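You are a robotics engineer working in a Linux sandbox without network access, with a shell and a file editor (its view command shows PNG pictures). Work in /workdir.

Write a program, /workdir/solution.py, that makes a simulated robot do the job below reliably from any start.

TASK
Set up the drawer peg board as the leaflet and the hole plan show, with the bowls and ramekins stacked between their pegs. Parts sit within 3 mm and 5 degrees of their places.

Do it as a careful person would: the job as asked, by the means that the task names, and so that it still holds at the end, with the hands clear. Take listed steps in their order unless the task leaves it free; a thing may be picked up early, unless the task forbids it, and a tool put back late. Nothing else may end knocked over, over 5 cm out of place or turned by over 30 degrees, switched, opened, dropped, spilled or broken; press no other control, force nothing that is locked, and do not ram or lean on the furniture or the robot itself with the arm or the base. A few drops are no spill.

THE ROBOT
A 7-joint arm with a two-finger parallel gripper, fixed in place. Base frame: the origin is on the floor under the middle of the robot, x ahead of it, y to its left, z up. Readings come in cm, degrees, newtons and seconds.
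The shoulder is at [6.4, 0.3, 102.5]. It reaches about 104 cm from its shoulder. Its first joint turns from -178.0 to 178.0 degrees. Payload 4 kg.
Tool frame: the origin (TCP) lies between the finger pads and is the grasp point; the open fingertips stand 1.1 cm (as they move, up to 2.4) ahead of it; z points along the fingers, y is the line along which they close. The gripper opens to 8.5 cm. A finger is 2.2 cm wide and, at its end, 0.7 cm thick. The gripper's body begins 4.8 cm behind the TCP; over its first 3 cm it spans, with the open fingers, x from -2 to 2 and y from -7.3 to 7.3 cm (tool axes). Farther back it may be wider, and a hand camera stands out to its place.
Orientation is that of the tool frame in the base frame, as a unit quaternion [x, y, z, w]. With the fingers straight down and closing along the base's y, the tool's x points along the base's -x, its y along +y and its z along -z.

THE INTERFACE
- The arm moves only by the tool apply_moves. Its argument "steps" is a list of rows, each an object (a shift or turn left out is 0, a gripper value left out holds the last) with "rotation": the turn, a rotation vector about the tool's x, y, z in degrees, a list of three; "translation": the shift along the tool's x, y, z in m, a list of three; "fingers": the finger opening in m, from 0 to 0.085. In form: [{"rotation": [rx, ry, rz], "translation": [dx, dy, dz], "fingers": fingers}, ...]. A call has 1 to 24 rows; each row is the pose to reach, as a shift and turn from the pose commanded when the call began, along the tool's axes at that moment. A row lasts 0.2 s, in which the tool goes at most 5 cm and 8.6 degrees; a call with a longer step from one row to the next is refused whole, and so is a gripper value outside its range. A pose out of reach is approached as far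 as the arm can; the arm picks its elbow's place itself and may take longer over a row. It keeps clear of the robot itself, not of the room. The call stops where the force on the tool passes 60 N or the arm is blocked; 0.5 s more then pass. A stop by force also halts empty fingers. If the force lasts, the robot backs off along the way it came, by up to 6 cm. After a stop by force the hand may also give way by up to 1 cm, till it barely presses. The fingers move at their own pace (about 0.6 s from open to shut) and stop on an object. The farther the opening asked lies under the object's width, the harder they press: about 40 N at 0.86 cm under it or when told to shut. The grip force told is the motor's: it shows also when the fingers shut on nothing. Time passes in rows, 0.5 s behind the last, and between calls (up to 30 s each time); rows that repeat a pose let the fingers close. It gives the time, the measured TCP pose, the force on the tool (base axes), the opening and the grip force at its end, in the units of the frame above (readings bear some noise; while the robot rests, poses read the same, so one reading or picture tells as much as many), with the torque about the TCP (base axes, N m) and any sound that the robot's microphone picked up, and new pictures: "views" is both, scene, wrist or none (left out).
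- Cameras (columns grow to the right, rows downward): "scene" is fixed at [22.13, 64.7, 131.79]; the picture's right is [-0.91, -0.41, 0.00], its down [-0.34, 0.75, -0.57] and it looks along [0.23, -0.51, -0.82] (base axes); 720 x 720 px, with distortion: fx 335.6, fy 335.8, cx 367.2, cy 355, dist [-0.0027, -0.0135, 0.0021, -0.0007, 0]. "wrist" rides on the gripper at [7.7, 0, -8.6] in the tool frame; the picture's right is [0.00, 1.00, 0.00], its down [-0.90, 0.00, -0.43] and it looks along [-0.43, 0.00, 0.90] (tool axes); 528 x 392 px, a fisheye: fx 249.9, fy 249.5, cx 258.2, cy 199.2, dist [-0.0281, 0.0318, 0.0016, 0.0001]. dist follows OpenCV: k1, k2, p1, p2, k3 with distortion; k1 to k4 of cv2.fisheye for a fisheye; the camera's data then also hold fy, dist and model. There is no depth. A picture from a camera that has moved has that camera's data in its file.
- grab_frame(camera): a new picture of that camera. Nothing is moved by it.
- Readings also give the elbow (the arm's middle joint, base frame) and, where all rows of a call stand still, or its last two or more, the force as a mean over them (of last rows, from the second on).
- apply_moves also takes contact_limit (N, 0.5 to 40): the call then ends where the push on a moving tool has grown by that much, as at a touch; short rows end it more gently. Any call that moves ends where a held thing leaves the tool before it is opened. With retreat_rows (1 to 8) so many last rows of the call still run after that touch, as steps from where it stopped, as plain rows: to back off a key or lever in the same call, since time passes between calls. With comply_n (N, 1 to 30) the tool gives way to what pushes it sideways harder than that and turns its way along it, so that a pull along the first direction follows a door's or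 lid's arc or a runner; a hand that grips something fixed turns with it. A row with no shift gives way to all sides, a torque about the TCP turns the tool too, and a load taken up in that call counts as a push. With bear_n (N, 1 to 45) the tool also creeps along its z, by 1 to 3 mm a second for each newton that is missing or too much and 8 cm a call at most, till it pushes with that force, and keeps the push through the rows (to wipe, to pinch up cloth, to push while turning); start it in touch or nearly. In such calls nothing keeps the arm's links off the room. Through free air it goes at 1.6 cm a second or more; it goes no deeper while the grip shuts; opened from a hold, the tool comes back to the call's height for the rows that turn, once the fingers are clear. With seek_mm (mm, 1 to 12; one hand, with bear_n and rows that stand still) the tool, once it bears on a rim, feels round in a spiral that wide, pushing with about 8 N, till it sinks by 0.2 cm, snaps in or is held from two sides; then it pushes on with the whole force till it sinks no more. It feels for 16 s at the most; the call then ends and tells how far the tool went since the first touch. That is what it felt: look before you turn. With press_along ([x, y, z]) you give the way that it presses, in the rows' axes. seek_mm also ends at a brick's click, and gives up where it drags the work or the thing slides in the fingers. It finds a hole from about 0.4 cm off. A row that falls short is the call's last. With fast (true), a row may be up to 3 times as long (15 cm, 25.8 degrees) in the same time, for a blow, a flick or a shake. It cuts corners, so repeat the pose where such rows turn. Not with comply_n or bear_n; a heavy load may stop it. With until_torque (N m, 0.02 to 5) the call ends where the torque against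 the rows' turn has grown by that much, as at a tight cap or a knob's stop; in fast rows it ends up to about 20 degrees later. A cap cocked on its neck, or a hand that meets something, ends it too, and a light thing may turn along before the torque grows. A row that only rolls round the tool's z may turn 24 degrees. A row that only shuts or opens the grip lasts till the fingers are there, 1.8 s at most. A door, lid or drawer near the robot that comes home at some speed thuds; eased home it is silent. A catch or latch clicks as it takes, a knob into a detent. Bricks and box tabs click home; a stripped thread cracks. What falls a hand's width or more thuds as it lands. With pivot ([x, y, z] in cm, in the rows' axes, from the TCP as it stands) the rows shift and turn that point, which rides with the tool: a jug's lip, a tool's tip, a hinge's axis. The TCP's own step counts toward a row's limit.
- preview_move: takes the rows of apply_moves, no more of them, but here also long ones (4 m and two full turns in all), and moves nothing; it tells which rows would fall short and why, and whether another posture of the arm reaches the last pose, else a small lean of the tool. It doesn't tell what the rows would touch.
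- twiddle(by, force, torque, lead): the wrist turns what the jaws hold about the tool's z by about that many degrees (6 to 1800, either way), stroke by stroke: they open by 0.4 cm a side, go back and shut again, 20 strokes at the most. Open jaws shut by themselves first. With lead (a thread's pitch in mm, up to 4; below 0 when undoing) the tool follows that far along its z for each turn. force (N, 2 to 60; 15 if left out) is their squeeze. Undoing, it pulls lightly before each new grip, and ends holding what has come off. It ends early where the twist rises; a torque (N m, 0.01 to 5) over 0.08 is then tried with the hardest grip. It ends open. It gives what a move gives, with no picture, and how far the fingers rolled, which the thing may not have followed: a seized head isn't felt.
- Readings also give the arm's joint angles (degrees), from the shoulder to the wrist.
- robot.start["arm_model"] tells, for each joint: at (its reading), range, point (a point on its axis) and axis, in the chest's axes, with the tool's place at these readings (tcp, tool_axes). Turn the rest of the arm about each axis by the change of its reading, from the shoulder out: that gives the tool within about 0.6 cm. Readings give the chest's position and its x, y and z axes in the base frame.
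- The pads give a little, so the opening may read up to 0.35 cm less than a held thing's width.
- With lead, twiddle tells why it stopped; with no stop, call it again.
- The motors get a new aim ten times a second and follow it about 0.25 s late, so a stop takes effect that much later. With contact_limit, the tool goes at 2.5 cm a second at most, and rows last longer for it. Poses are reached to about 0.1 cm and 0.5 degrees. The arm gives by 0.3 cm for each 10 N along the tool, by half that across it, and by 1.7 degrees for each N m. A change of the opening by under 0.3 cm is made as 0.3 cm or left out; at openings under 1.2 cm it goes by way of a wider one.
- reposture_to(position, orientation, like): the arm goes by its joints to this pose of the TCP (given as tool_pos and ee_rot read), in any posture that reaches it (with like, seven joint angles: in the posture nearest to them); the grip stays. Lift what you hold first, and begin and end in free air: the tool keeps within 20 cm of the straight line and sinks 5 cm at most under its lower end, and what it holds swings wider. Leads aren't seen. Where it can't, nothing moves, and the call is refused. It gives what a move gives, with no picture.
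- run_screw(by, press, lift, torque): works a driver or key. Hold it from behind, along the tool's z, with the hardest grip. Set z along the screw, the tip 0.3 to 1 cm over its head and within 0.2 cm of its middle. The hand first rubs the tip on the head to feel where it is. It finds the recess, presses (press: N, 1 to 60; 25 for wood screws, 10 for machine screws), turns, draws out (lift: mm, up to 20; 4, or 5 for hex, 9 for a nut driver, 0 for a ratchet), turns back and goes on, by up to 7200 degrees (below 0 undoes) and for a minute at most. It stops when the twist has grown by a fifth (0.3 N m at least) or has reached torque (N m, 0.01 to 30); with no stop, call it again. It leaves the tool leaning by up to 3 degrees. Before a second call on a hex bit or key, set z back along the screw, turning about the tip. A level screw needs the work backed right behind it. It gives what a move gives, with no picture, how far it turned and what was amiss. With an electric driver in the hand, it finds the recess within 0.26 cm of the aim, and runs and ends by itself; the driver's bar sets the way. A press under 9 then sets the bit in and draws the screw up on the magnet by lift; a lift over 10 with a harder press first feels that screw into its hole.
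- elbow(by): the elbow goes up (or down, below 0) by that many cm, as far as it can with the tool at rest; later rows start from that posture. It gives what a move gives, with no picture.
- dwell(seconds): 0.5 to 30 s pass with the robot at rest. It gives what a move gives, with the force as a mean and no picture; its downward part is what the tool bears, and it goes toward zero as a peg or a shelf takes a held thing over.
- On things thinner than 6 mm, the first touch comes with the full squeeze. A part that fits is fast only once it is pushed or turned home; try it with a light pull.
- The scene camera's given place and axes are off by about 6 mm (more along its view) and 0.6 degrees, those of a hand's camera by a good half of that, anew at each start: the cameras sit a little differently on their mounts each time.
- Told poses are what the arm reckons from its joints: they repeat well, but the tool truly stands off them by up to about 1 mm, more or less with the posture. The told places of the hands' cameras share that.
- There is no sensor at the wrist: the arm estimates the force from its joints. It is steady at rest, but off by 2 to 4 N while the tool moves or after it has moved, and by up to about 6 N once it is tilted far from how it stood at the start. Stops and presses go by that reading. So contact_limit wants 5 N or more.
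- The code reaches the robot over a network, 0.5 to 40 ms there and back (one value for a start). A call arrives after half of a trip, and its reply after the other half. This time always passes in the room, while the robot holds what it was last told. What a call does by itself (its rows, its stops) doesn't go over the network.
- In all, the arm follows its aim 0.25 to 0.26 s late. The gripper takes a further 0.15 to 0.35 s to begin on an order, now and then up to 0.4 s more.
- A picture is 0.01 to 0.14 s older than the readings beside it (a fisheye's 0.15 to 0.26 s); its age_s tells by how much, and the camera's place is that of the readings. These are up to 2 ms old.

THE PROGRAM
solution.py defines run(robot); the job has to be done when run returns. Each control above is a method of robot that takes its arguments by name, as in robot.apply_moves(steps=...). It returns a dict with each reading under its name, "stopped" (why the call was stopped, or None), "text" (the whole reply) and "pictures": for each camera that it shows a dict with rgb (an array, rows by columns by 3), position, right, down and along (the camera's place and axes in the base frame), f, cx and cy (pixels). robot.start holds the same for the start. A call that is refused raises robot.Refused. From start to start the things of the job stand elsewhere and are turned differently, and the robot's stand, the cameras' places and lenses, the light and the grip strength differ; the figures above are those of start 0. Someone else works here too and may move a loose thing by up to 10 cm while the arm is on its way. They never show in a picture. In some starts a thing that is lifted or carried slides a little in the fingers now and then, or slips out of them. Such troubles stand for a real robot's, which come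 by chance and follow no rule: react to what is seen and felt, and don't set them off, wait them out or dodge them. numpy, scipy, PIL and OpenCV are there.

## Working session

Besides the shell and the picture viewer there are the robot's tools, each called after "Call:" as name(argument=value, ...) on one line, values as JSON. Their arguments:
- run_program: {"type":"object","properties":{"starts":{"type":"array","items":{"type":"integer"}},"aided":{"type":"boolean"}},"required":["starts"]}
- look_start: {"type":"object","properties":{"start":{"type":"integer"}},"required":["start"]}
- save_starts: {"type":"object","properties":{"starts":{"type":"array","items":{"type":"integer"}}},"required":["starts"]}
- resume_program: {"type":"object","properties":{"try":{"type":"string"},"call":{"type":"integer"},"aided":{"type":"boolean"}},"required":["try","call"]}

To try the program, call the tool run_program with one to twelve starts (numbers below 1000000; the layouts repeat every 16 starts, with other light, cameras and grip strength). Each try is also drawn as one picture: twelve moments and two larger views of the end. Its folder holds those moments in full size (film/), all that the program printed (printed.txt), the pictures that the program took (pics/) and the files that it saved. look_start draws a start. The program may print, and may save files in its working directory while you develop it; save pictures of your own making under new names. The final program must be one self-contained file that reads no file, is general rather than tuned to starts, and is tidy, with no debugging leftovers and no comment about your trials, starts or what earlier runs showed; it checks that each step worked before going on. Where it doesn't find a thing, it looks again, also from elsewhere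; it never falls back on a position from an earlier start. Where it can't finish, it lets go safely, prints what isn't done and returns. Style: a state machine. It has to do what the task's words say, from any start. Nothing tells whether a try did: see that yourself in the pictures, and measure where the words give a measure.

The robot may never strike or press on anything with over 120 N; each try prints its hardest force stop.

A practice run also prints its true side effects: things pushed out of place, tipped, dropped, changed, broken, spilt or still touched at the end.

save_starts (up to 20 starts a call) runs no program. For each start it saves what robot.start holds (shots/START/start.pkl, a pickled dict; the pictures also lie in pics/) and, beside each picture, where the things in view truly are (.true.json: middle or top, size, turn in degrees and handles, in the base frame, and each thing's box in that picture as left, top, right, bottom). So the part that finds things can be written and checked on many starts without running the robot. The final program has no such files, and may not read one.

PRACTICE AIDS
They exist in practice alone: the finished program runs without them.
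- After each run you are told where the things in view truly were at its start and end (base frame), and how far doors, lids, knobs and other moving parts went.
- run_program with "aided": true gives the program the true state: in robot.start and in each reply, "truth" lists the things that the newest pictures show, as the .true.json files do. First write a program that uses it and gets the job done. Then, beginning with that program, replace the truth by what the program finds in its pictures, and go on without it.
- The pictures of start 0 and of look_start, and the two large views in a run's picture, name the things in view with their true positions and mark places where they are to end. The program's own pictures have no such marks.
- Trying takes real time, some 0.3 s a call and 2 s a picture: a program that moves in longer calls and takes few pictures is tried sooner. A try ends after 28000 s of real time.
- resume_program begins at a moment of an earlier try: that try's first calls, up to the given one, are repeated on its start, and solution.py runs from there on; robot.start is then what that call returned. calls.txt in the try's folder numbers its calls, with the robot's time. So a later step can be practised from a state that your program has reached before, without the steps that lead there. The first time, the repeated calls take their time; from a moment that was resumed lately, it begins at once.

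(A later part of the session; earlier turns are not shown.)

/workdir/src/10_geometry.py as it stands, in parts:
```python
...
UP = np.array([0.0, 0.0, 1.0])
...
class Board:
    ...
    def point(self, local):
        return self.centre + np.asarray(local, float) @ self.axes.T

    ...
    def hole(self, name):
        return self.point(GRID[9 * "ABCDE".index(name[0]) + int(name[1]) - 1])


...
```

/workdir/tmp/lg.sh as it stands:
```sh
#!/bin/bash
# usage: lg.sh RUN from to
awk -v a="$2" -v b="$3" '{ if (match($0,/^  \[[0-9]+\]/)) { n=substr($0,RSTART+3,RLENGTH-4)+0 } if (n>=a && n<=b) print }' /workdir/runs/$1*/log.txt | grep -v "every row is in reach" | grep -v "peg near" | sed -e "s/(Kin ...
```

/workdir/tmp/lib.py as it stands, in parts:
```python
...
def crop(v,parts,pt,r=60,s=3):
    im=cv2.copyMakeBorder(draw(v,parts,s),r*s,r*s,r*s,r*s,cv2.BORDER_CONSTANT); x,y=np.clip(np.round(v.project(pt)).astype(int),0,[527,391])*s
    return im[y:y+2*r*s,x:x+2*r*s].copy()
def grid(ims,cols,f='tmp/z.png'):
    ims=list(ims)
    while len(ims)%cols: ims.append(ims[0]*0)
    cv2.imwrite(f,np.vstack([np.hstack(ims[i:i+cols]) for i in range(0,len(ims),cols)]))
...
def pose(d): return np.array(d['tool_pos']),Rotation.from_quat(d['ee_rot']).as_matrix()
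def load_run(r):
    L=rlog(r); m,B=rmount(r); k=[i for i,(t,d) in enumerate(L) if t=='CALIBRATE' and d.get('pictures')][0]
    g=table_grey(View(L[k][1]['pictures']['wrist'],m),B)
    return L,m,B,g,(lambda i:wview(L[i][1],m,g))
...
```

Call:
run_program(starts=[219,210,215,217,223,208,209,212])

```text
start 219: the program ran to its end; ended at 1136 s after 615 calls; force stops 0; side effects: none; picture: runs/021_start219/film.png
truly, at the start (base frame, cm): drawer peg board middle [46.6, 54.6, 74.7], turned -39.0 degrees; drawer peg middle [11.7, 59.6, 78.9], turned -42.0 degrees; drawer peg middle [14.8, 56.8, 78.9], turned -42.0 degrees; drawer peg middle [17.9, 54.0, 78.9], turned -42.0 degrees; drawer peg middle [21.0, 51.2, 78.9], turned -42.0 degrees; drawer peg middle [24.1, 48.3, 78.9], turned -42.0 degrees; drawer peg middle [27.2, 45.5, 78.9], turned -42.0 degrees; drawer peg middle [30.3, 42.7, 78.9], turned -42.0 degrees; drawer peg middle [33.4, 39.9, 78.9], turned -42.0 degrees; drawer peg middle [36.5, 37.0, 78.9], turned -42.0 degrees; drawer peg middle [39.6, 34.2, 78.9], turned -42.0 degrees; drawer peg middle [42.7, 31.4, 78.9], turned -42.0 degrees; drawer peg middle [45.9, 28.5, 78.9], turned -42.0 degrees; blue dessert bowl middle [21.9, 69.3, 76.6], turned -45.0 degrees; blue dessert bowl middle [35.0, 84.5, 76.6], turned -63.0 degrees; teal dip bowl middle [55.6, 24.4, 76.0], turned -50.0 degrees
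truly, at the end (base frame, cm): drawer peg board middle [46.6, 54.6, 74.7], turned -39.0 degrees; drawer peg middle [56.1, 47.4, 79.0], turned -135.0 degrees; drawer peg middle [56.8, 41.7, 79.0], turned -117.0 degrees; drawer peg middle [50.5, 46.7, 79.0], turned -98.0 degrees; drawer peg middle [29.3, 58.6, 79.0], turned -80.0 degrees; drawer peg middle [34.2, 64.7, 79.0], turned -105.0 degrees; drawer peg middle [51.7, 61.1, 79.0], turned -55.0 degrees; drawer peg middle [38.7, 51.1, 79.0], turned -111.0 degrees; drawer peg middle [43.6, 57.4, 79.0], turned 13.0 degrees; drawer peg middle [46.9, 54.7, 80.0], turned 141.0 degrees; drawer peg middle [53.1, 49.8, 79.0], turned 24.0 degrees; drawer peg middle [58.0, 56.0, 79.0], turned 28.0 degrees; drawer peg middle [51.2, 41.1, 79.0], turned -42.0 degrees; blue dessert bowl middle [36.5, 57.9, 78.1], turned -80.0 degrees; blue dessert bowl middle [36.6, 58.0, 79.2], turned -112.0 degrees; teal dip bowl middle [52.4, 55.5, 77.5], turned 21.0 degrees
survey: seated 0 stacked [0, 0, 0] loose PPPPPPPPPPPPBBTTTRRR
   halted: stopped in row 16: the held thing left the tool; the commanded pose is now the measured one
   setback CARRY ('peg', 'C5') -> RECOVER call 107
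survey: seated 4 stacked [0, 0, 0] loose PPPPPPPBBTTTRRRp
   examined [ 2.6  -4.45  0.97] 88 79 0.88 []
   miss depth 0.07
   setback INSERT ('peg', 'C8') -> INSERT call 264
   miss depth 0.06
   setback INSERT ('peg', 'C8') -> INSERT call 269
   miss depth 0.07
   setback INSERT ('peg', 'C8') -> INSERT call 275
   setback GRASP ('blue bowl', 0) -> SURVEY call 291
survey: seated 12 stacked [0, 0, 0] loose BBTTTRRR
   halted: stopped in row 5: the held thing left the tool; the commanded pose is now the measured one
   setback GRASP ('teal bowl', 2) -> RECOVER call 434
survey: seated 12 stacked [2, 2, 0] loose TRRR
   relay to [ 37.5 -17.5   0.1]
   slid ramekin 0.2 529
   setback RELEASE ('ramekin', 1) -> CHOOSE call 537
survey: seated 12 stacked [2, 3, 3] loose 
b0:8,2,-7 b1:17,13,-5 b1:7,13,-5 t0:-2,3,-4 t1:-3,20,0 t1:-2,-5,1 b1:7,13,-5 t1:-1,-8,-3 t2:-2,23,3 t2:2,7,0
r0:8,3,-1 r1:15,2,3 r2:8,4,4 b1:7,13,-6 t2:3,6,4 r2:6,6,8
PRINT The peg board is set up.

start 210: the program ran to its end; ended at 856 s after 430 calls; force stops 0; side effects: none; picture: runs/021_start210/film.png
truly, at the start (base frame, cm): drawer peg board middle [47.7, 31.4, 74.7], turned -44.0 degrees; drawer peg middle [14.9, 36.4, 78.9], turned -42.0 degrees; drawer peg middle [18.0, 33.6, 78.9], turned -42.0 degrees; drawer peg middle [21.1, 30.7, 78.9], turned -42.0 degrees; drawer peg middle [24.2, 27.9, 78.9], turned -42.0 degrees; drawer peg middle [27.3, 25.1, 78.9], turned -42.0 degrees; drawer peg middle [30.4, 22.3, 78.9], turned -42.0 degrees; drawer peg middle [33.5, 19.4, 78.9], turned -42.0 degrees; drawer peg middle [36.6, 16.6, 78.9], turned -42.0 degrees; drawer peg middle [39.7, 13.8, 78.9], turned -42.0 degrees; drawer peg middle [42.8, 11.0, 78.9], turned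 -42.0 degrees; drawer peg middle [46.0, 8.1, 78.9], turned -42.0 degrees; drawer peg middle [49.1, 5.3, 78.9], turned -42.0 degrees; blue dessert bowl middle [23.3, 47.2, 76.6], turned -54.0 degrees; blue dessert bowl middle [34.2, 57.3, 76.6], turned 41.0 degrees; teal dip bowl middle [60.5, 8.8, 76.0], turned -45.0 degrees
truly, at the end (base frame, cm): drawer peg board middle [47.7, 31.4, 74.7], turned -44.0 degrees; drawer peg middle [49.5, 21.1, 76.5], turned -118.0 degrees; drawer peg middle [51.0, 23.2, 79.0], turned -112.0 degrees; drawer peg middle [36.4, 42.7, 79.0], turned -106.0 degrees; drawer peg middle [30.8, 36.9, 79.0], turned -98.0 degrees; drawer peg middle [53.5, 37.3, 79.0], turned -62.0 degrees; drawer peg middle [56.7, 17.6, 79.0], turned -131.0 degrees; drawer peg middle [39.5, 28.6, 79.0], turned 28.0 degrees; drawer peg middle [45.1, 34.3, 79.0], turned 4.0 degrees; drawer peg middle [48.0, 31.6, 79.0], turned -49.0 degrees; drawer peg middle [53.7, 26.0, 79.0], turned 5.0 degrees; drawer peg middle [59.3, 31.8, 79.0], turned 7.0 degrees; drawer peg middle [51.0, 17.5, 79.0], turned -34.0 degrees; blue dessert bowl middle [23.3, 47.2, 76.6], turned -54.0 degrees; blue dessert bowl middle [34.2, 57.3, 76.6], turned 41.0 degrees; teal dip bowl middle [60.5, 8.8, 76.0], turned -45.0 degrees
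survey: seated 0 stacked [0, 0, 0] loose PPPPPPPPPPPPBBTTTRRR
   halted: stopped in row 7: the held thing left the tool; the commanded pose is now the measured one
   setback CARRY ('peg', 'C4') -> RECOVER call 87
survey: seated 3 stacked [0, 0, 0] loose PPPPPPPPBBTTTRRR
   miss depth -0.49
   setback INSERT ('peg', 'C7') -> INSERT call 153
   halted: stopped in row 13: the held thing left the tool; the commanded pose is now the measured one
   setback CARRY ('peg', 'B9') -> RECOVER call 237
survey: seated 10 stacked [0, 0, 0] loose BBTTTRRRpp
   examined [10.28 -2.84  0.87] 84 120 0.49 []
   setback EXAMINE ('peg', 'B9') -> CHOOSE call 261
   examined [-10.74  -7.38   1.07] 91 -38 0.94 []
   relay to [ 27.5  -17.5   -0.52]
   setback RELEASE ('peg', 'B9') -> CHOOSE call 284
   examined [ 27.46 -17.65  -0.45] 90 4 0.94 []
   halted: it found no way there; nothing moved
   setback CARRY ('peg', 'B9') -> RECOVER call 309
   setback CHOOSE ('peg', 'C8') -> SURVEY call 333
survey: seated 11 stacked [0, 0, 0] loose BBTTTRRRp
   examined [ 8.83 -6.38  1.03] 90 196 0.95 []
   setback CHOOSE ('peg', 'C8') -> SURVEY call 357
survey: seated 11 stacked [0, 0, 0] loose BBTTTRRRp
   examined [ 8.81 -6.41  1.08] 90 196 0.93 []
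   setback CHOOSE ('peg', 'C8') -> SURVEY call 380
survey: seated 11 stacked [0, 0, 0] loose BBTTTRRp
   examined [ 8.84 -6.37  1.03] 90 196 0.95 []
   setback CHOOSE ('peg', 'C8') -> SURVEY call 404
survey: seated 11 stacked [0, 0, 0] loose BBTTTRRRp
   examined [ 9.94 -2.04 -0.13] 84 108 0.54 []
PRINT Not done: peg in C8, blue bowl 1, blue bowl 2, teal bowl 1, teal bowl 2, teal bowl 3, ramekin 1, ramekin 2, ramekin 3.

start 215: the program ran to its end; ended at 968 s after 537 calls; force stops 0; side effects: none; picture: runs/021_start215/film.png
truly, at the start (base frame, cm): drawer peg board middle [45.3, 52.5, 74.7], turned -46.0 degrees; drawer peg middle [8.5, 58.3, 78.9], turned -43.0 degrees; drawer peg middle [11.6, 55.4, 78.9], turned -43.0 degrees; drawer peg middle [14.7, 52.6, 78.9], turned -43.0 degrees; drawer peg middle [17.7, 49.7, 78.9], turned -43.0 degrees; drawer peg middle [20.8, 46.9, 78.9], turned -43.0 degrees; drawer peg middle [23.9, 44.0, 78.9], turned -43.0 degrees; drawer peg middle [27.0, 41.1, 78.9], turned -43.0 degrees; drawer peg middle [30.1, 38.3, 78.9], turned -43.0 degrees; drawer peg middle [33.1, 35.4, 78.9], turned -43.0 degrees; drawer peg middle [36.2, 32.6, 78.9], turned -43.0 degrees; drawer peg middle [39.3, 29.7, 78.9], turned -43.0 degrees; drawer peg middle [42.4, 26.9, 78.9], turned -43.0 degrees; blue dessert bowl middle [19.3, 66.0, 76.6], turned -47.0 degrees; blue dessert bowl middle [30.1, 76.2, 76.6], turned -51.0 degrees; teal dip bowl middle [50.3, 20.7, 76.0], turned -54.0 degrees
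truly, at the end (base frame, cm): drawer peg board middle [45.3, 52.5, 74.7], turned -46.0 degrees; drawer peg middle [53.9, 44.1, 79.0], turned -147.0 degrees; drawer peg middle [53.8, 38.4, 79.0], turned -113.0 degrees; drawer peg middle [48.2, 44.2, 79.0], turned -110.0 degrees; drawer peg middle [28.6, 58.7, 79.0], turned -76.0 degrees; drawer peg middle [34.4, 64.3, 79.0], turned -117.0 degrees; drawer peg middle [51.3, 58.3, 79.0], turned -44.0 degrees; drawer peg middle [37.0, 50.0, 79.0], turned -108.0 degrees; drawer peg middle [42.8, 55.6, 79.0], turned -102.0 degrees; drawer peg middle [45.5, 52.7, 79.0], turned 75.0 degrees; drawer peg middle [51.1, 47.0, 79.0], turned 16.0 degrees; drawer peg middle [56.9, 52.5, 79.0], turned 19.0 degrees; drawer peg middle [48.1, 38.5, 79.0], turned -36.0 degrees; blue dessert bowl middle [35.6, 57.1, 78.1], turned -67.0 degrees; blue dessert bowl middle [35.8, 57.2, 79.2], turned -108.0 degrees; teal dip bowl middle [51.2, 52.6, 77.5], turned 27.0 degrees
survey: seated 0 stacked [0, 0, 0] loose PPPPPPPPPPPPBBTTTRRR
   miss depth 0.02
   setback INSERT ('peg', 'B7') -> INSERT call 196
   moved teal bowl [ 7.15 -0.66  0.  ]
   setback APPROACH ('teal bowl', 0) -> CHOOSE call 311
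   slid teal bowl 0.31 322
   setback SET_DOWN ('ramekin', 0) -> CARRY call 439
survey: seated 12 stacked [2, 3, 3] loose 
b0:-13,-9,-4 b0:-10,-3,-5 b1:-2,18,-3 b1:-2,9,-2 t0:22,34,-7 t0:21,8,-4 t0:1,6,-5 t1:-9,23,-2 t1:-11,9,-1 t2:-14,18,-0
t2:-10,9,2 r0:-5,10,-8 r1:-5,2,-3 r2:4,-5,0 b1:-2,8,-1 t2:-9,9,3 r2:5,-4,4
PRINT The peg board is set up.

start 217: the program ran to its end; ended at 841 s after 468 calls; force stops 0; side effects: none; picture: runs/021_start217/film.png
truly, at the start (base frame, cm): drawer peg board middle [50.9, 46.2, 74.7], turned -43.0 degrees; drawer peg middle [24.8, 41.9, 78.9], turned -41.0 degrees; drawer peg middle [28.0, 39.1, 78.9], turned -41.0 degrees; drawer peg middle [31.2, 36.4, 78.9], turned -41.0 degrees; drawer peg middle [34.4, 33.6, 78.9], turned -41.0 degrees; drawer peg middle [37.5, 30.9, 78.9], turned -41.0 degrees; drawer peg middle [40.7, 28.2, 78.9], turned -41.0 degrees; drawer peg middle [43.9, 25.4, 78.9], turned -41.0 degrees; drawer peg middle [47.1, 22.7, 78.9], turned -41.0 degrees; drawer peg middle [50.3, 19.9, 78.9], turned -41.0 degrees; drawer peg middle [53.5, 17.2, 78.9], turned -41.0 degrees; drawer peg middle [56.6, 14.5, 78.9], turned -41.0 degrees; drawer peg middle [59.8, 11.7, 78.9], turned -41.0 degrees; blue dessert bowl middle [25.5, 58.7, 76.6], turned -45.0 degrees; blue dessert bowl middle [37.8, 72.0, 76.6], turned -47.0 degrees; teal dip bowl middle [64.8, 20.6, 76.0], turned -47.0 degrees
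truly, at the end (base frame, cm): drawer peg board middle [50.9, 46.2, 74.7], turned -43.0 degrees; drawer peg middle [33.9, 51.4, 79.0], turned -105.0 degrees; drawer peg middle [39.3, 57.3, 79.0], turned -100.0 degrees; drawer peg middle [56.5, 52.3, 79.0], turned -50.0 degrees; drawer peg middle [42.7, 43.2, 79.0], turned 17.0 degrees; drawer peg middle [48.1, 49.1, 79.0], turned 21.0 degrees; drawer peg middle [51.0, 46.4, 79.0], turned 87.0 degrees; drawer peg middle [56.9, 40.9, 79.0], turned 17.0 degrees; drawer peg middle [62.4, 46.8, 79.0], turned 37.0 degrees; drawer peg middle [54.4, 32.4, 79.0], turned -3.0 degrees; drawer peg middle [54.2, 38.0, 79.0], turned 2.0 degrees; drawer peg middle [60.1, 32.6, 79.0], turned 5.0 degrees; drawer peg middle [59.9, 38.2, 79.0], turned -81.0 degrees; blue dessert bowl middle [41.0, 50.2, 78.1], turned -85.0 degrees; blue dessert bowl middle [41.0, 50.1, 79.2], turned -156.0 degrees; teal dip bowl middle [56.8, 46.6, 77.5], turned 26.0 degrees
survey: seated 0 stacked [0, 0, 0] loose PPPPPPPPPPPPBBTTTRRR
   miss depth -0.15
   setback INSERT ('peg', 'C8') -> INSERT call 223
survey: seated 12 stacked [2, 3, 3] loose 
b0:5,-3,-2 b1:22,-10,-1 b1:11,-6,-0 t0:8,4,-3 t1:6,18,3 t1:8,-7,-1 t2:-3,11,4 r0:6,-2,-0 r1:4,-0,0 r2:6,-1,12
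b1:11,-7,0 t2:-2,12,4 r2:7,-2,8
PRINT The peg board is set up.

start 223: the program ran to its end; ended at 808 s after 445 calls; force stops 0; side effects: none; picture: runs/021_start223/film.png
truly, at the start (base frame, cm): drawer peg board middle [53.5, 45.1, 74.7], turned -48.0 degrees; drawer peg middle [25.8, 45.7, 78.9], turned -49.0 degrees; drawer peg middle [28.6, 42.5, 78.9], turned -49.0 degrees; drawer peg middle [31.3, 39.3, 78.9], turned -49.0 degrees; drawer peg middle [34.1, 36.1, 78.9], turned -49.0 degrees; drawer peg middle [36.8, 33.0, 78.9], turned -49.0 degrees; drawer peg middle [39.5, 29.8, 78.9], turned -49.0 degrees; drawer peg middle [42.3, 26.6, 78.9], turned -49.0 degrees; drawer peg middle [45.0, 23.4, 78.9], turned -49.0 degrees; drawer peg middle [47.8, 20.2, 78.9], turned -49.0 degrees; drawer peg middle [50.5, 17.1, 78.9], turned -49.0 degrees; drawer peg middle [53.3, 13.9, 78.9], turned -49.0 degrees; drawer peg middle [56.0, 10.7, 78.9], turned -49.0 degrees; blue dessert bowl middle [25.5, 58.7, 76.6], turned -45.0 degrees; blue dessert bowl middle [38.5, 69.5, 76.6], turned -53.0 degrees; teal dip bowl middle [66.4, 20.6, 76.0], turned -42.0 degrees
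truly, at the end (base frame, cm): drawer peg board middle [53.5, 45.1, 74.7], turned -48.0 degrees; drawer peg middle [43.0, 57.1, 79.0], turned -59.0 degrees; drawer peg middle [37.1, 51.7, 79.0], turned -84.0 degrees; drawer peg middle [59.7, 50.7, 79.0], turned -65.0 degrees; drawer peg middle [51.1, 48.2, 79.0], turned -110.0 degrees; drawer peg middle [45.1, 42.8, 79.0], turned -114.0 degrees; drawer peg middle [53.7, 45.2, 79.0], turned 71.0 degrees; drawer peg middle [59.1, 39.3, 79.0], turned 16.0 degrees; drawer peg middle [65.0, 44.8, 79.0], turned 21.0 degrees; drawer peg middle [55.9, 31.0, 79.0], turned 12.0 degrees; drawer peg middle [56.2, 36.6, 79.0], turned 1.0 degrees; drawer peg middle [61.6, 30.7, 79.0], turned -9.0 degrees; drawer peg middle [61.8, 36.4, 79.0], turned -95.0 degrees; blue dessert bowl middle [44.1, 50.0, 78.1], turned 60.0 degrees; blue dessert bowl middle [44.1, 50.0, 79.2], turned -106.0 degrees; teal dip bowl middle [59.4, 45.1, 77.5], turned 26.0 degrees
survey: seated 0 stacked [0, 0, 0] loose PPPPPPPPPPPPBBTTTRRR
   slid blue bowl 0.16 238
survey: seated 12 stacked [2, 3, 3] loose 
b0:-1,3,-3 b1:2,10,-2 t0:-7,9,1 t1:-5,9,1 t2:-4,9,7 r0:-8,4,1 r1:-12,9,11 r2:-2,2,10 b1:2,10,-2 t2:-5,10,8
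r2:-2,2,10
PRINT The peg board is set up.

start 208: the program ran to its end; ended at 915 s after 503 calls; force stops 0; side effects: none; picture: runs/021_start208/film.png
truly, at the start (base frame, cm): drawer peg board middle [51.8, 38.1, 74.7], turned -58.0 degrees; drawer peg middle [17.4, 41.8, 78.9], turned -46.0 degrees; drawer peg middle [20.4, 38.8, 78.9], turned -46.0 degrees; drawer peg middle [23.3, 35.8, 78.9], turned -46.0 degrees; drawer peg middle [26.2, 32.8, 78.9], turned -46.0 degrees; drawer peg middle [29.1, 29.8, 78.9], turned -46.0 degrees; drawer peg middle [32.1, 26.7, 78.9], turned -46.0 degrees; drawer peg middle [35.0, 23.7, 78.9], turned -46.0 degrees; drawer peg middle [37.9, 20.7, 78.9], turned -46.0 degrees; drawer peg middle [40.8, 17.7, 78.9], turned -46.0 degrees; drawer peg middle [43.7, 14.7, 78.9], turned -46.0 degrees; drawer peg middle [46.7, 11.7, 78.9], turned -46.0 degrees; drawer peg middle [49.6, 8.6, 78.9], turned -46.0 degrees; blue dessert bowl middle [25.5, 51.4, 76.6], turned -45.0 degrees; blue dessert bowl middle [35.2, 61.2, 76.6], turned -46.0 degrees; teal dip bowl middle [64.0, 12.4, 76.0], turned -45.0 degrees
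truly, at the end (base frame, cm): drawer peg board middle [51.8, 38.1, 74.7], turned -58.0 degrees; drawer peg middle [58.4, 28.0, 79.0], turned -150.0 degrees; drawer peg middle [57.1, 22.5, 79.0], turned -138.0 degrees; drawer peg middle [36.8, 47.7, 79.0], turned -79.0 degrees; drawer peg middle [43.6, 51.9, 79.0], turned -103.0 degrees; drawer peg middle [52.9, 29.3, 79.0], turned -67.0 degrees; drawer peg middle [43.2, 37.4, 79.0], turned 22.0 degrees; drawer peg middle [50.0, 41.6, 79.0], turned 21.0 degrees; drawer peg middle [52.0, 38.2, 79.0], turned 72.0 degrees; drawer peg middle [56.3, 31.4, 79.0], turned 18.0 degrees; drawer peg middle [58.9, 42.4, 79.0], turned -6.0 degrees; drawer peg middle [63.1, 35.6, 79.0], turned 2.0 degrees; drawer peg middle [51.6, 23.8, 79.0], turned -26.0 degrees; blue dessert bowl middle [43.4, 44.6, 78.1], turned 52.0 degrees; blue dessert bowl middle [43.5, 44.7, 79.2], turned -80.0 degrees; teal dip bowl middle [57.6, 36.9, 77.5], turned 20.0 degrees
survey: seated 0 stacked [0, 0, 0] loose PPPPPPPPPPPPBBTTTRRR
   slid blue bowl 0.56 238
   setback GRASP ('teal bowl', 2) -> SURVEY call 343
survey: seated 12 stacked [2, 2, 0] loose TRRR
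survey: seated 12 stacked [2, 3, 3] loose 
b0:4,-1,-4 b1:6,17,-2 b1:4,13,-2 t0:8,2,-3 t1:-10,-2,3 b1:5,12,-1 t1:-10,-1,4 t2:14,-3,9 r0:-2,10,12 r1:3,1,4
r2:4,3,15 b1:4,13,-1 t2:15,-3,7 t2:15,-3,7 r2:-1,4,4
PRINT The peg board is set up.

start 209: the program ran to its end; ended at 831 s after 464 calls; force stops 0; side effects: none; picture: runs/021_start209/film.png
truly, at the start (base frame, cm): drawer peg board middle [43.8, 36.5, 74.7], turned -47.0 degrees; drawer peg middle [19.0, 38.7, 78.9], turned -50.0 degrees; drawer peg middle [21.7, 35.5, 78.9], turned -50.0 degrees; drawer peg middle [24.4, 32.3, 78.9], turned -50.0 degrees; drawer peg middle [27.1, 29.1, 78.9], turned -50.0 degrees; drawer peg middle [29.8, 25.9, 78.9], turned -50.0 degrees; drawer peg middle [32.5, 22.6, 78.9], turned -50.0 degrees; drawer peg middle [35.2, 19.4, 78.9], turned -50.0 degrees; drawer peg middle [37.9, 16.2, 78.9], turned -50.0 degrees; drawer peg middle [40.6, 13.0, 78.9], turned -50.0 degrees; drawer peg middle [43.3, 9.8, 78.9], turned -50.0 degrees; drawer peg middle [46.0, 6.5, 78.9], turned -50.0 degrees; drawer peg middle [48.7, 3.3, 78.9], turned -50.0 degrees; blue dessert bowl middle [18.4, 51.6, 76.6], turned -45.0 degrees; blue dessert bowl middle [29.5, 60.5, 76.6], turned -43.0 degrees; teal dip bowl middle [58.1, 13.9, 76.0], turned 128.0 degrees
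truly, at the end (base frame, cm): drawer peg board middle [43.8, 36.5, 74.7], turned -47.0 degrees; drawer peg middle [27.2, 43.0, 79.0], turned -94.0 degrees; drawer peg middle [33.1, 48.5, 79.0], turned -89.0 degrees; drawer peg middle [49.8, 42.2, 79.0], turned -113.0 degrees; drawer peg middle [35.4, 34.3, 79.0], turned -122.0 degrees; drawer peg middle [41.2, 39.7, 79.0], turned -115.0 degrees; drawer peg middle [44.0, 36.7, 79.0], turned 72.0 degrees; drawer peg middle [49.4, 30.9, 79.0], turned 18.0 degrees; drawer peg middle [55.3, 36.3, 79.0], turned -20.0 degrees; drawer peg middle [46.2, 22.5, 79.0], turned -14.0 degrees; drawer peg middle [46.5, 28.1, 79.0], turned 7.0 degrees; drawer peg middle [51.9, 22.3, 79.0], turned -3.0 degrees; drawer peg middle [52.1, 27.9, 79.0], turned -72.0 degrees; blue dessert bowl middle [34.2, 41.3, 78.1], turned -123.0 degrees; blue dessert bowl middle [34.3, 41.4, 79.2], turned -113.0 degrees; teal dip bowl middle [49.8, 36.5, 77.5], turned -176.0 degrees
survey: seated 0 stacked [0, 0, 0] loose PPPPPPPPPPPPBBTTTRRR
survey: seated 12 stacked [2, 3, 3] loose 
b0:-4,-9,-3 b1:3,4,-2 t0:2,5,-4 t1:-0,15,3 t1:-3,2,-0 t2:19,-2,6 t2:-6,4,6 r0:-1,3,12 r1:-8,12,1 r2:4,7,10
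b1:4,5,-0 t2:-6,6,5 r2:3,7,12
PRINT The peg board is set up.

start 212: the program ran to its end; ended at 906 s after 499 calls; force stops 0; side effects: none; picture: runs/021_start212/film.png
truly, at the start (base frame, cm): drawer peg board middle [41.5, 49.5, 74.7], turned -45.0 degrees; drawer peg middle [9.1, 49.7, 78.9], turned -43.0 degrees; drawer peg middle [12.2, 46.9, 78.9], turned -43.0 degrees; drawer peg middle [15.3, 44.0, 78.9], turned -43.0 degrees; drawer peg middle [18.4, 41.2, 78.9], turned -43.0 degrees; drawer peg middle [21.5, 38.3, 78.9], turned -43.0 degrees; drawer peg middle [24.5, 35.5, 78.9], turned -43.0 degrees; drawer peg middle [27.6, 32.7, 78.9], turned -43.0 degrees; drawer peg middle [30.7, 29.8, 78.9], turned -43.0 degrees; drawer peg middle [33.8, 27.0, 78.9], turned -43.0 degrees; drawer peg middle [36.9, 24.1, 78.9], turned -43.0 degrees; drawer peg middle [40.0, 21.3, 78.9], turned -43.0 degrees; drawer peg middle [43.1, 18.4, 78.9], turned -43.0 degrees; blue dessert bowl middle [15.9, 61.6, 76.6], turned -44.0 degrees; blue dessert bowl middle [29.3, 75.1, 76.6], turned -44.0 degrees; teal dip bowl middle [52.1, 22.6, 76.0], turned -57.0 degrees
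truly, at the end (base frame, cm): drawer peg board middle [41.5, 49.5, 74.7], turned -45.0 degrees; drawer peg middle [50.2, 41.2, 79.0], turned -159.0 degrees; drawer peg middle [30.4, 61.0, 79.0], turned -80.0 degrees; drawer peg middle [24.8, 55.4, 79.0], turned -76.0 degrees; drawer peg middle [50.1, 35.5, 79.0], turned -71.0 degrees; drawer peg middle [38.9, 52.5, 79.0], turned -81.0 degrees; drawer peg middle [33.2, 46.9, 79.0], turned -105.0 degrees; drawer peg middle [41.7, 49.7, 79.0], turned -54.0 degrees; drawer peg middle [47.4, 55.3, 79.0], turned -33.0 degrees; drawer peg middle [47.4, 44.0, 79.0], turned 18.0 degrees; drawer peg middle [53.0, 49.7, 79.0], turned 24.0 degrees; drawer peg middle [44.5, 35.5, 79.0], turned 30.0 degrees; drawer peg middle [44.5, 41.1, 79.0], turned -32.0 degrees; blue dessert bowl middle [31.9, 54.0, 78.1], turned 55.0 degrees; blue dessert bowl middle [31.9, 53.9, 79.2], turned -103.0 degrees; teal dip bowl middle [47.4, 49.7, 77.5], turned 22.0 degrees
survey: seated 0 stacked [0, 0, 0] loose PPPPPPPPPPPPBBTTTRRR
   miss depth -0.95
   setback INSERT ('peg', 'B7') -> INSERT call 192
   miss depth -0.96
   setback INSERT ('peg', 'B7') -> INSERT call 197
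   miss depth -0.05
   setback INSERT ('peg', 'C8') -> INSERT call 238
   slid teal bowl 0.44 344
   slid ramekin 0.65 455
survey: seated 12 stacked [2, 3, 3] loose 
b0:0,6,-1 b1:20,16,-0 b1:10,-4,0 t0:6,9,-3 t1:-9,32,-3 t1:-12,5,0 t2:9,13,2 t2:5,-4,2 r0:-3,9,-16 r1:-1,4,1
r2:-1,3,0 b1:10,-4,2 t2:7,-5,5 r2:0,2,-3
PRINT The peg board is set up.
```

```bash
cd /workdir; tmp/lg.sh 021_start219 100 155 220; grep -n "peg near \[46.[89]" runs/021_start219/log.txt
```

```text
  [100] n=3 t=205.1 p=[36.67, 37.0, 86.37] F=[0.1, -1.0, 1.4] op=3.43 q=[76, 36, 36, 99, -21, 50, -42]   
  [101] n=9 t=207.4 p=[36.67, 37.02, 82.7] F=[0.2, -0.2, 1.3] op=3.43 q=[75, 40, 33, 101, -23, 44, -41]   
  [102] n=2 t=208.8 p=[36.67, 37.03, 82.71] F=[0.2, -0.2, 1.4] op=2.0 q=[75, 40, 33, 101, -23, 44, -41]   
  [103] elbow n=0 t=210.3 p=[36.68, 37.03, 82.7] F=[-0.8, 0.3, 0.2] op=2.0 q=[62, 37, 13, 100, -5, 41, -57]   ['out of reach, approached as far as the arm can: row 1']
  [104] n=4 t=211.6 p=[36.68, 37.03, 84.24] F=[2.0, -0.6, -0.8] op=2.0 q=[62, 35, 14, 99, -5, 44, -57]   
  [105] n=5 t=213.2 p=[36.64, 37.05, 94.61] F=[0.9, -0.7, -0.4] op=2.0 q=[63, 27, 15, 91, -2, 60, -58]   
## CARRY ('peg', 'C5')
  [107] n=24 t=216.9 p=[42.75, 47.7, 94.55] F=[0.1, -0.4, -0.4] op=0.0 q=[49, 43, -6, 62, 3, 73, 9]  stopped in row 16: the held thing left the tool; the commanded pose is now the measured one ['heard: thud', 'stopped in
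   halted: stopped in row 16: the held thing left the tool; the commanded pose is now the measured one
   setback CARRY ('peg', 'C5') -> RECOVER call 107
## RECOVER ('peg', 'C5')
  [108] n=4 t=218.2 p=[42.78, 47.71, 97.64] F=[-0.3, -0.6, 0.0] op=0.0 q=[49, 42, -6, 58, 3, 77, 9]   
## SURVEY ('peg', 'C5')
  [110] n=8 t=220.4 p=[32.19, 42.76, 96.98] F=[1.6, 0.9, 0.1] op=8.53 q=[55, 30, -6, 81, 3, 70, -2] PIC  
  [112] n=12 t=223.4 p=[10.54, 58.91, 95.75] F=[1.2, -0.5, 1.0] op=8.53 q=[78, 36, -13, 74, 10, 61, -10] PIC  
  [113] n=7 t=225.4 p=[15.52, 58.32, 95.78] F=[-2.3, 1.3, -0.7] op=8.53 q=[73, 36, -14, 74, 9, 61, -4] PIC  
  [115] n=8 t=227.9 p=[21.57, 68.5, 94.31] F=[-0.3, -0.1, 0.4] op=8.53 q=[73, 40, -9, 77, 12, 34, -11] PIC  
  [116] n=7 t=229.9 p=[26.4, 67.25, 94.27] F=[-1.7, 0.3, 1.0] op=8.53 q=[66, 40, -12, 77, 11, 34, -5] PIC  
  [118] n=12 t=233.1 p=[48.87, 51.81, 94.09] F=[-0.5, 1.9, 1.1] op=8.53 q=[49, 34, -3, 90, 9, 21, -9] PIC  
  [119] n=7 t=235.1 p=[52.62, 48.5, 94.06] F=[-0.3, 1.1, 0.8] op=8.53 q=[40, 35, -8, 90, 8, 21, -3] PIC  
  [121] n=12 t=238.2 p=[71.47, 31.55, 94.19] F=[-0.4, 1.1, 1.5] op=8.53 q=[25, 42, -2, 71, 4, 37, -4] PIC  
  [122] n=7 t=240.2 p=[73.51, 26.95, 94.21] F=[-1.3, 0.8, 0.5] op=8.53 q=[19, 43, -4, 71, 2, 37, 1] PIC  
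  [124] n=8 t=242.7 p=[65.9, 24.47, 95.71] F=[0.9, 0.1, 1.2] op=8.53 q=[21, 43, -2, 60, 2, 67, -3] PIC  
  [125] n=7 t=244.7 p=[67.6, 19.77, 95.68] F=[-0.2, 0.3, 1.9] op=8.53 q=[16, 43, -3, 60, 2, 67, 2] PIC  
  [127] n=11 t=247.7 p=[47.2, 31.0, 96.96] F=[-0.1, 1.2, 0.6] op=8.53 q=[33, 32, -6, 78, 4, 70, -2] PIC  
   bar [ 2.59 -4.38  0.96] 90 [0.92 0.92 0.83 0.82] [1. 1. 1. 1.] False
   bar [ 6.32 -1.34  1.36] 76 [0.29 0.24 0.15 0.32] [0.25 0.25 0.26 0.25] False
   bar [49.39 -5.63 -2.07] 89 [0.27 0.3  0.39 0.21] [0.44 0.3  0.46 0.42] False
   bar [49.95 -0.53 -1.97] 86 [0.29 0.42 0.2  0.39] [0.39 0.26 0.41 0.35] False
survey: seated 4 stacked [0, 0, 0] loose PPPPPPPBBTTTRRRp
     peg [  7.27 -20.61   7.86] 0 [1. 1.]
     peg [ -9.54 -19.51   7.83] 0 [1. 1.]
     peg [-30.51 -18.13   7.85] 0 [0.89 1.   0.7  0.82]
     peg [ 15.66 -21.15   7.91] 0 [1.   0.85 1.  ]
     peg [ 11.47 -20.87   7.89] 0 [1.   0.95]
     peg [-22.12 -18.67   7.87] 0 [0.97 0.87 0.89]
     peg [-26.31 -18.39   7.86] 0 [0.95 0.92 0.77]
     blue bowl [-28.52  -4.19   3.5 ] 0 [1. 1. 1. 1.]
     blue bowl [-27.75  15.89   3.5 ] 0 [1. 1. 1. 1.]
     teal bowl [ 25.82 -18.32   2.29] 0 [1. 1. 1. 1.]
     teal bowl [26.18 -3.25  2.29] 0 [1. 1. 1. 1.]
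     teal bowl [38.56  3.3   2.29] 0 [1. 1. 1. 1.]
     ramekin [ 38.84 -19.74   1.7 ] 0 [1.   1.   0.82 0.98]
     ramekin [-39.92  -3.09   1.7 ] 0 [0.92 0.9  0.87 0.93]
     ramekin [-40.39   5.34   1.7 ] 0 [0.92 0.92]
     peg [ 3.33 -0.45  0.98] 90 [0.92 0.92 0.83 0.82]
## CHOOSE ('peg', 'C5')
## EXAMINE ('peg', 'C5')
  [129] n=11 t=261.5 p=[39.65, 49.63, 86.88] F=[0.2, 0.6, 0.7] op=8.53 q=[53, 37, -6, 93, 11, 30, -15] PIC  
  [131] n=8 t=263.8 p=[47.48, 43.36, 86.82] F=[-1.6, 0.9, -0.4] op=8.53 q=[38, 38, -11, 93, 10, 30, -2] PIC  
   ends [np.float64(2.340214065530083), np.float64(2.442924055186185)] [array([1.  , 0.77, 1.  ]), array([0.66, 1.  , 0.98])] [[0.283549427986145, 0.28393736481666565], [0.5334711670875549, 0.25036197900772095]]
   examined [ 2.6  -4.45  0.97] 88 79 0.88 []
## CHOOSE ('peg', 'C5')
## APPROACH ('peg', 'C5')
  [133] n=4 t=266.2 p=[45.12, 45.68, 86.96] F=[-2.6, 0.5, 3.3] op=2.67 q=[62, 35, 14, 117, 7, -14, -16]   
  [134] n=7 t=268.2 p=[43.38, 47.38, 87.04] F=[0.6, -1.9, 1.9] op=2.67 q=[78, 45, 25, 127, -10, -45, -18] PIC  
   found [ 0.    0.   -0.06] (array([0.88, 0.83, 0.79]), array([43.16, 47.15, 76.66]), [])
  [135] n=13 t=271.5 p=[43.39, 47.34, 81.47] F=[-0.5, -0.1, 2.6] op=2.67 q=[77, 54, 23, 126, -11, -53, -20]   
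  [136] elbow n=0 t=272.6 p=[43.41, 47.34, 81.54] F=[-1.7, -1.2, 1.9] op=2.67 q=[73, 53, 18, 126, -13, -54, -16]   ['out of reach, approached as far as the arm can: row 1']
  [137] n=5 t=274.1 p=[43.39, 47.34, 81.51] F=[-1.9, -1.3, 1.8] op=2.67 q=[73, 53, 18, 126, -13, -54, -16] PIC  
   found [-0.   -0.   -0.02] (array([0.86, 0.85, 0.86, 0.8 ]), array([43.16, 47.15, 76.64]), [])
## GRASP ('peg', 'C5')
  [138] n=9 t=276.8 p=[43.38, 47.41, 78.03] F=[-2.4, 0.0, 3.5] op=2.67 q=[73, 59, 17, 125, -14, -58, -17]   
  [139] n=2 t=278.3 p=[43.38, 47.4, 78.02] F=[-2.6, 0.5, 3.6] op=2.0 q=[73, 59, 17, 125, -14, -58, -17]   
  [140] n=4 t=279.6 p=[43.47, 47.4, 79.49] F=[-2.8, 0.0, 0.2] op=2.0 q=[73, 56, 17, 125, -14, -56, -16]   
  [141] n=5 t=281.2 p=[43.43, 47.4, 89.89] F=[-1.3, 0.5, 0.6] op=2.0 q=[74, 39, 20, 127, -14, -41, -10]   
## CARRY ('peg', 'C5')
  [143] n=6 t=283.1 p=[44.76, 49.41, 91.56] F=[-1.7, 0.7, 0.9] op=2.0 q=[81, 35, 36, 103, -36, 13, -18]   
  [144] elbow n=0 t=286.5 p=[44.82, 49.38, 91.55] F=[-0.2, -0.3, 1.9] op=2.0 q=[64, 32, 9, 102, 36, 13, -83]   ['out of reach, approached as far as the arm can: row 1']
  [145] n=6 t=288.2 p=[46.31, 51.63, 93.38] F=[0.1, -0.5, 0.9] op=2.0 q=[40, 42, -16, 70, 5, 53, -78]   
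  [146] n=10 t=290.7 p=[47.75, 53.74, 95.08] F=[-1.9, 0.5, 0.2] op=2.0 q=[33, 56, -19, 43, -13, 79, -95] PIC  
   board 22 26 [-0.05 -0.01 -0.09] -0.01 0.15
   load [ 0.01  0.09 -0.01] [ 0.71 -0.55 -0.4 ] [[0.95 0.56 1.  ]] top [46.86 54.8  95.41] lean 0.84 []
## INSERT ('peg', 'C5')
  [147] n=7 t=292.8 p=[47.71, 53.74, 87.41] F=[-1.5, -0.3, -0.7] op=2.0 q=[33, 60, -18, 48, -14, 71, -91] PIC  
   board 22 27 [-0.02 -0.03  0.03] 0.01 0.23
   load [-0.    0.02  0.01] [-0.12  0.32  0.07] [[0.91 0.32 1.  ]] top [46.8  54.79 87.73] lean 0.27 []
  [148] n=6 t=294.6 p=[47.83, 53.76, 85.2] F=[-1.3, 0.8, 1.7] op=2.0 q=[33, 62, -18, 50, -14, 68, -90]   
  [149] n=5 t=296.1 p=[47.75, 53.79, 84.56] F=[-1.0, -0.4, 1.8] op=2.0 q=[33, 62, -18, 50, -14, 68, -90]   
  [150] n=13 t=299.3 p=[47.8, 53.79, 83.38] F=[-0.6, -0.1, 7.5] op=2.0 q=[33, 63, -18, 51, -14, 66, -89]   
   insert from [-0.02 -0.01  0.34] depth 0.84 False
## RELEASE ('peg', 'C5')
  [151] n=2 t=301.0 p=[47.8, 53.79, 83.38] F=[-0.3, 1.0, 1.8] op=3.05 q=[33, 63, -18, 50, -14, 67, -89]   
  [152] n=5 t=302.6 p=[47.75, 53.84, 85.97] F=[-1.7, -0.2, -0.6] op=3.05 q=[33, 61, -18, 49, -14, 69, -91]   
  [153] n=5 t=304.1 p=[47.84, 53.77, 89.04] F=[-1.4, 0.7, 0.5] op=3.05 q=[33, 60, -18, 47, -14, 73, -92] PIC  
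## CHECK_PEG ('peg', 'C5')
   placed C5 [ 0.22 -0.08  0.32] 0.97 [1.   0.91 1.  ] []
## CHOOSE ('peg', 'C5')
## APPROACH ('peg', 'C7')
  [155] n=12 t=307.6 p=[39.78, 34.22, 87.3] F=[1.0, 0.2, -0.6] op=3.43 q=[40, 33, -13, 97, 15, 50, -74] PIC  
   found [ 0.02 -0.04  0.  ] (array([1.]), array([39.78, 34.16, 83.46]), [])
## GRASP ('peg', 'C7')
41:   peg near [46.93 54.86 83.6 ] [0.08 0.06 0.02] [np.False_, np.False_, np.False_, np.False_, np.False_] [0.   0.   0.05 0.   0.18]
247:   peg near [46.94 54.84 83.6 ] [-0.14  0.17  0.14] [np.False_, np.False_, np.False_, np.False_, np.False_] [0.14 0.27 0.   0.   0.27]
612:   peg near [46.94 54.86 83.59] [ 0.13 -0.1   0.32] [True, True, True, True, True] [0.95 0.82 0.77 0.64 0.73]
850:   peg near [46.91 54.89 83.6 ] [ 0.14 -0.1   0.35] [True, True, True, True, True] [1.   0.95 0.55 0.55 0.68]
1099:   peg near [46.94 54.86 83.6 ] [ 0.17 -0.08  0.15] [True, True, True, True, True] [0.95 0.64 0.55 0.64 0.82]
```

View /workdir/runs/021_start219/film.png

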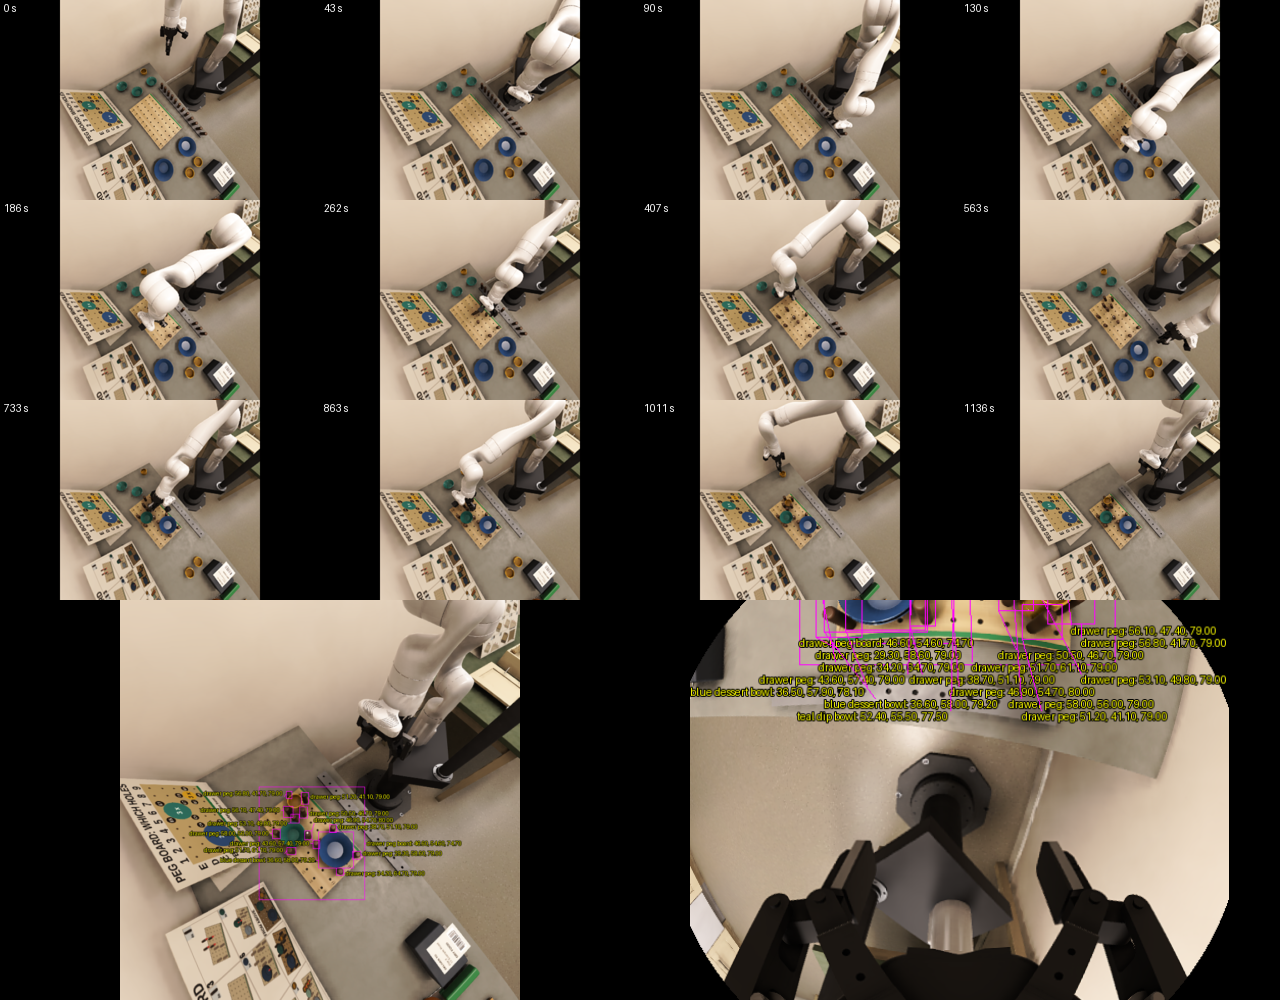

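```bash
cd /workdir && cat > tmp/t50.py <<'E'
exec(open('tmp/lib.py').read())
L,m,B,g,V=load_run('021_start219')
top=np.array([43.16,47.15,76.64]); mid=B.point([2.6,-4.45,0.97])
ims=[crop(V(i),[],mid,60,3) for i in (129,131,134,137)]
for i in (146,147):
    p,a=pose(L[i][1]); ims.append(crop(V(i),[],p+a[:,2]*2,60,3))
ims.append(crop(V(153),[],B.hole('C5')+7*UP,60,3))
k=[i for i,(t,d) in enumerate(L) if t=='RELEASE' and d.get('pictures')]
ims.append(crop(V(k[5]),[],B.hole('C7')+7*UP,60,3))
grid(ims,4)
E
python3 tmp/t50.py
```

```text
(no output)
```

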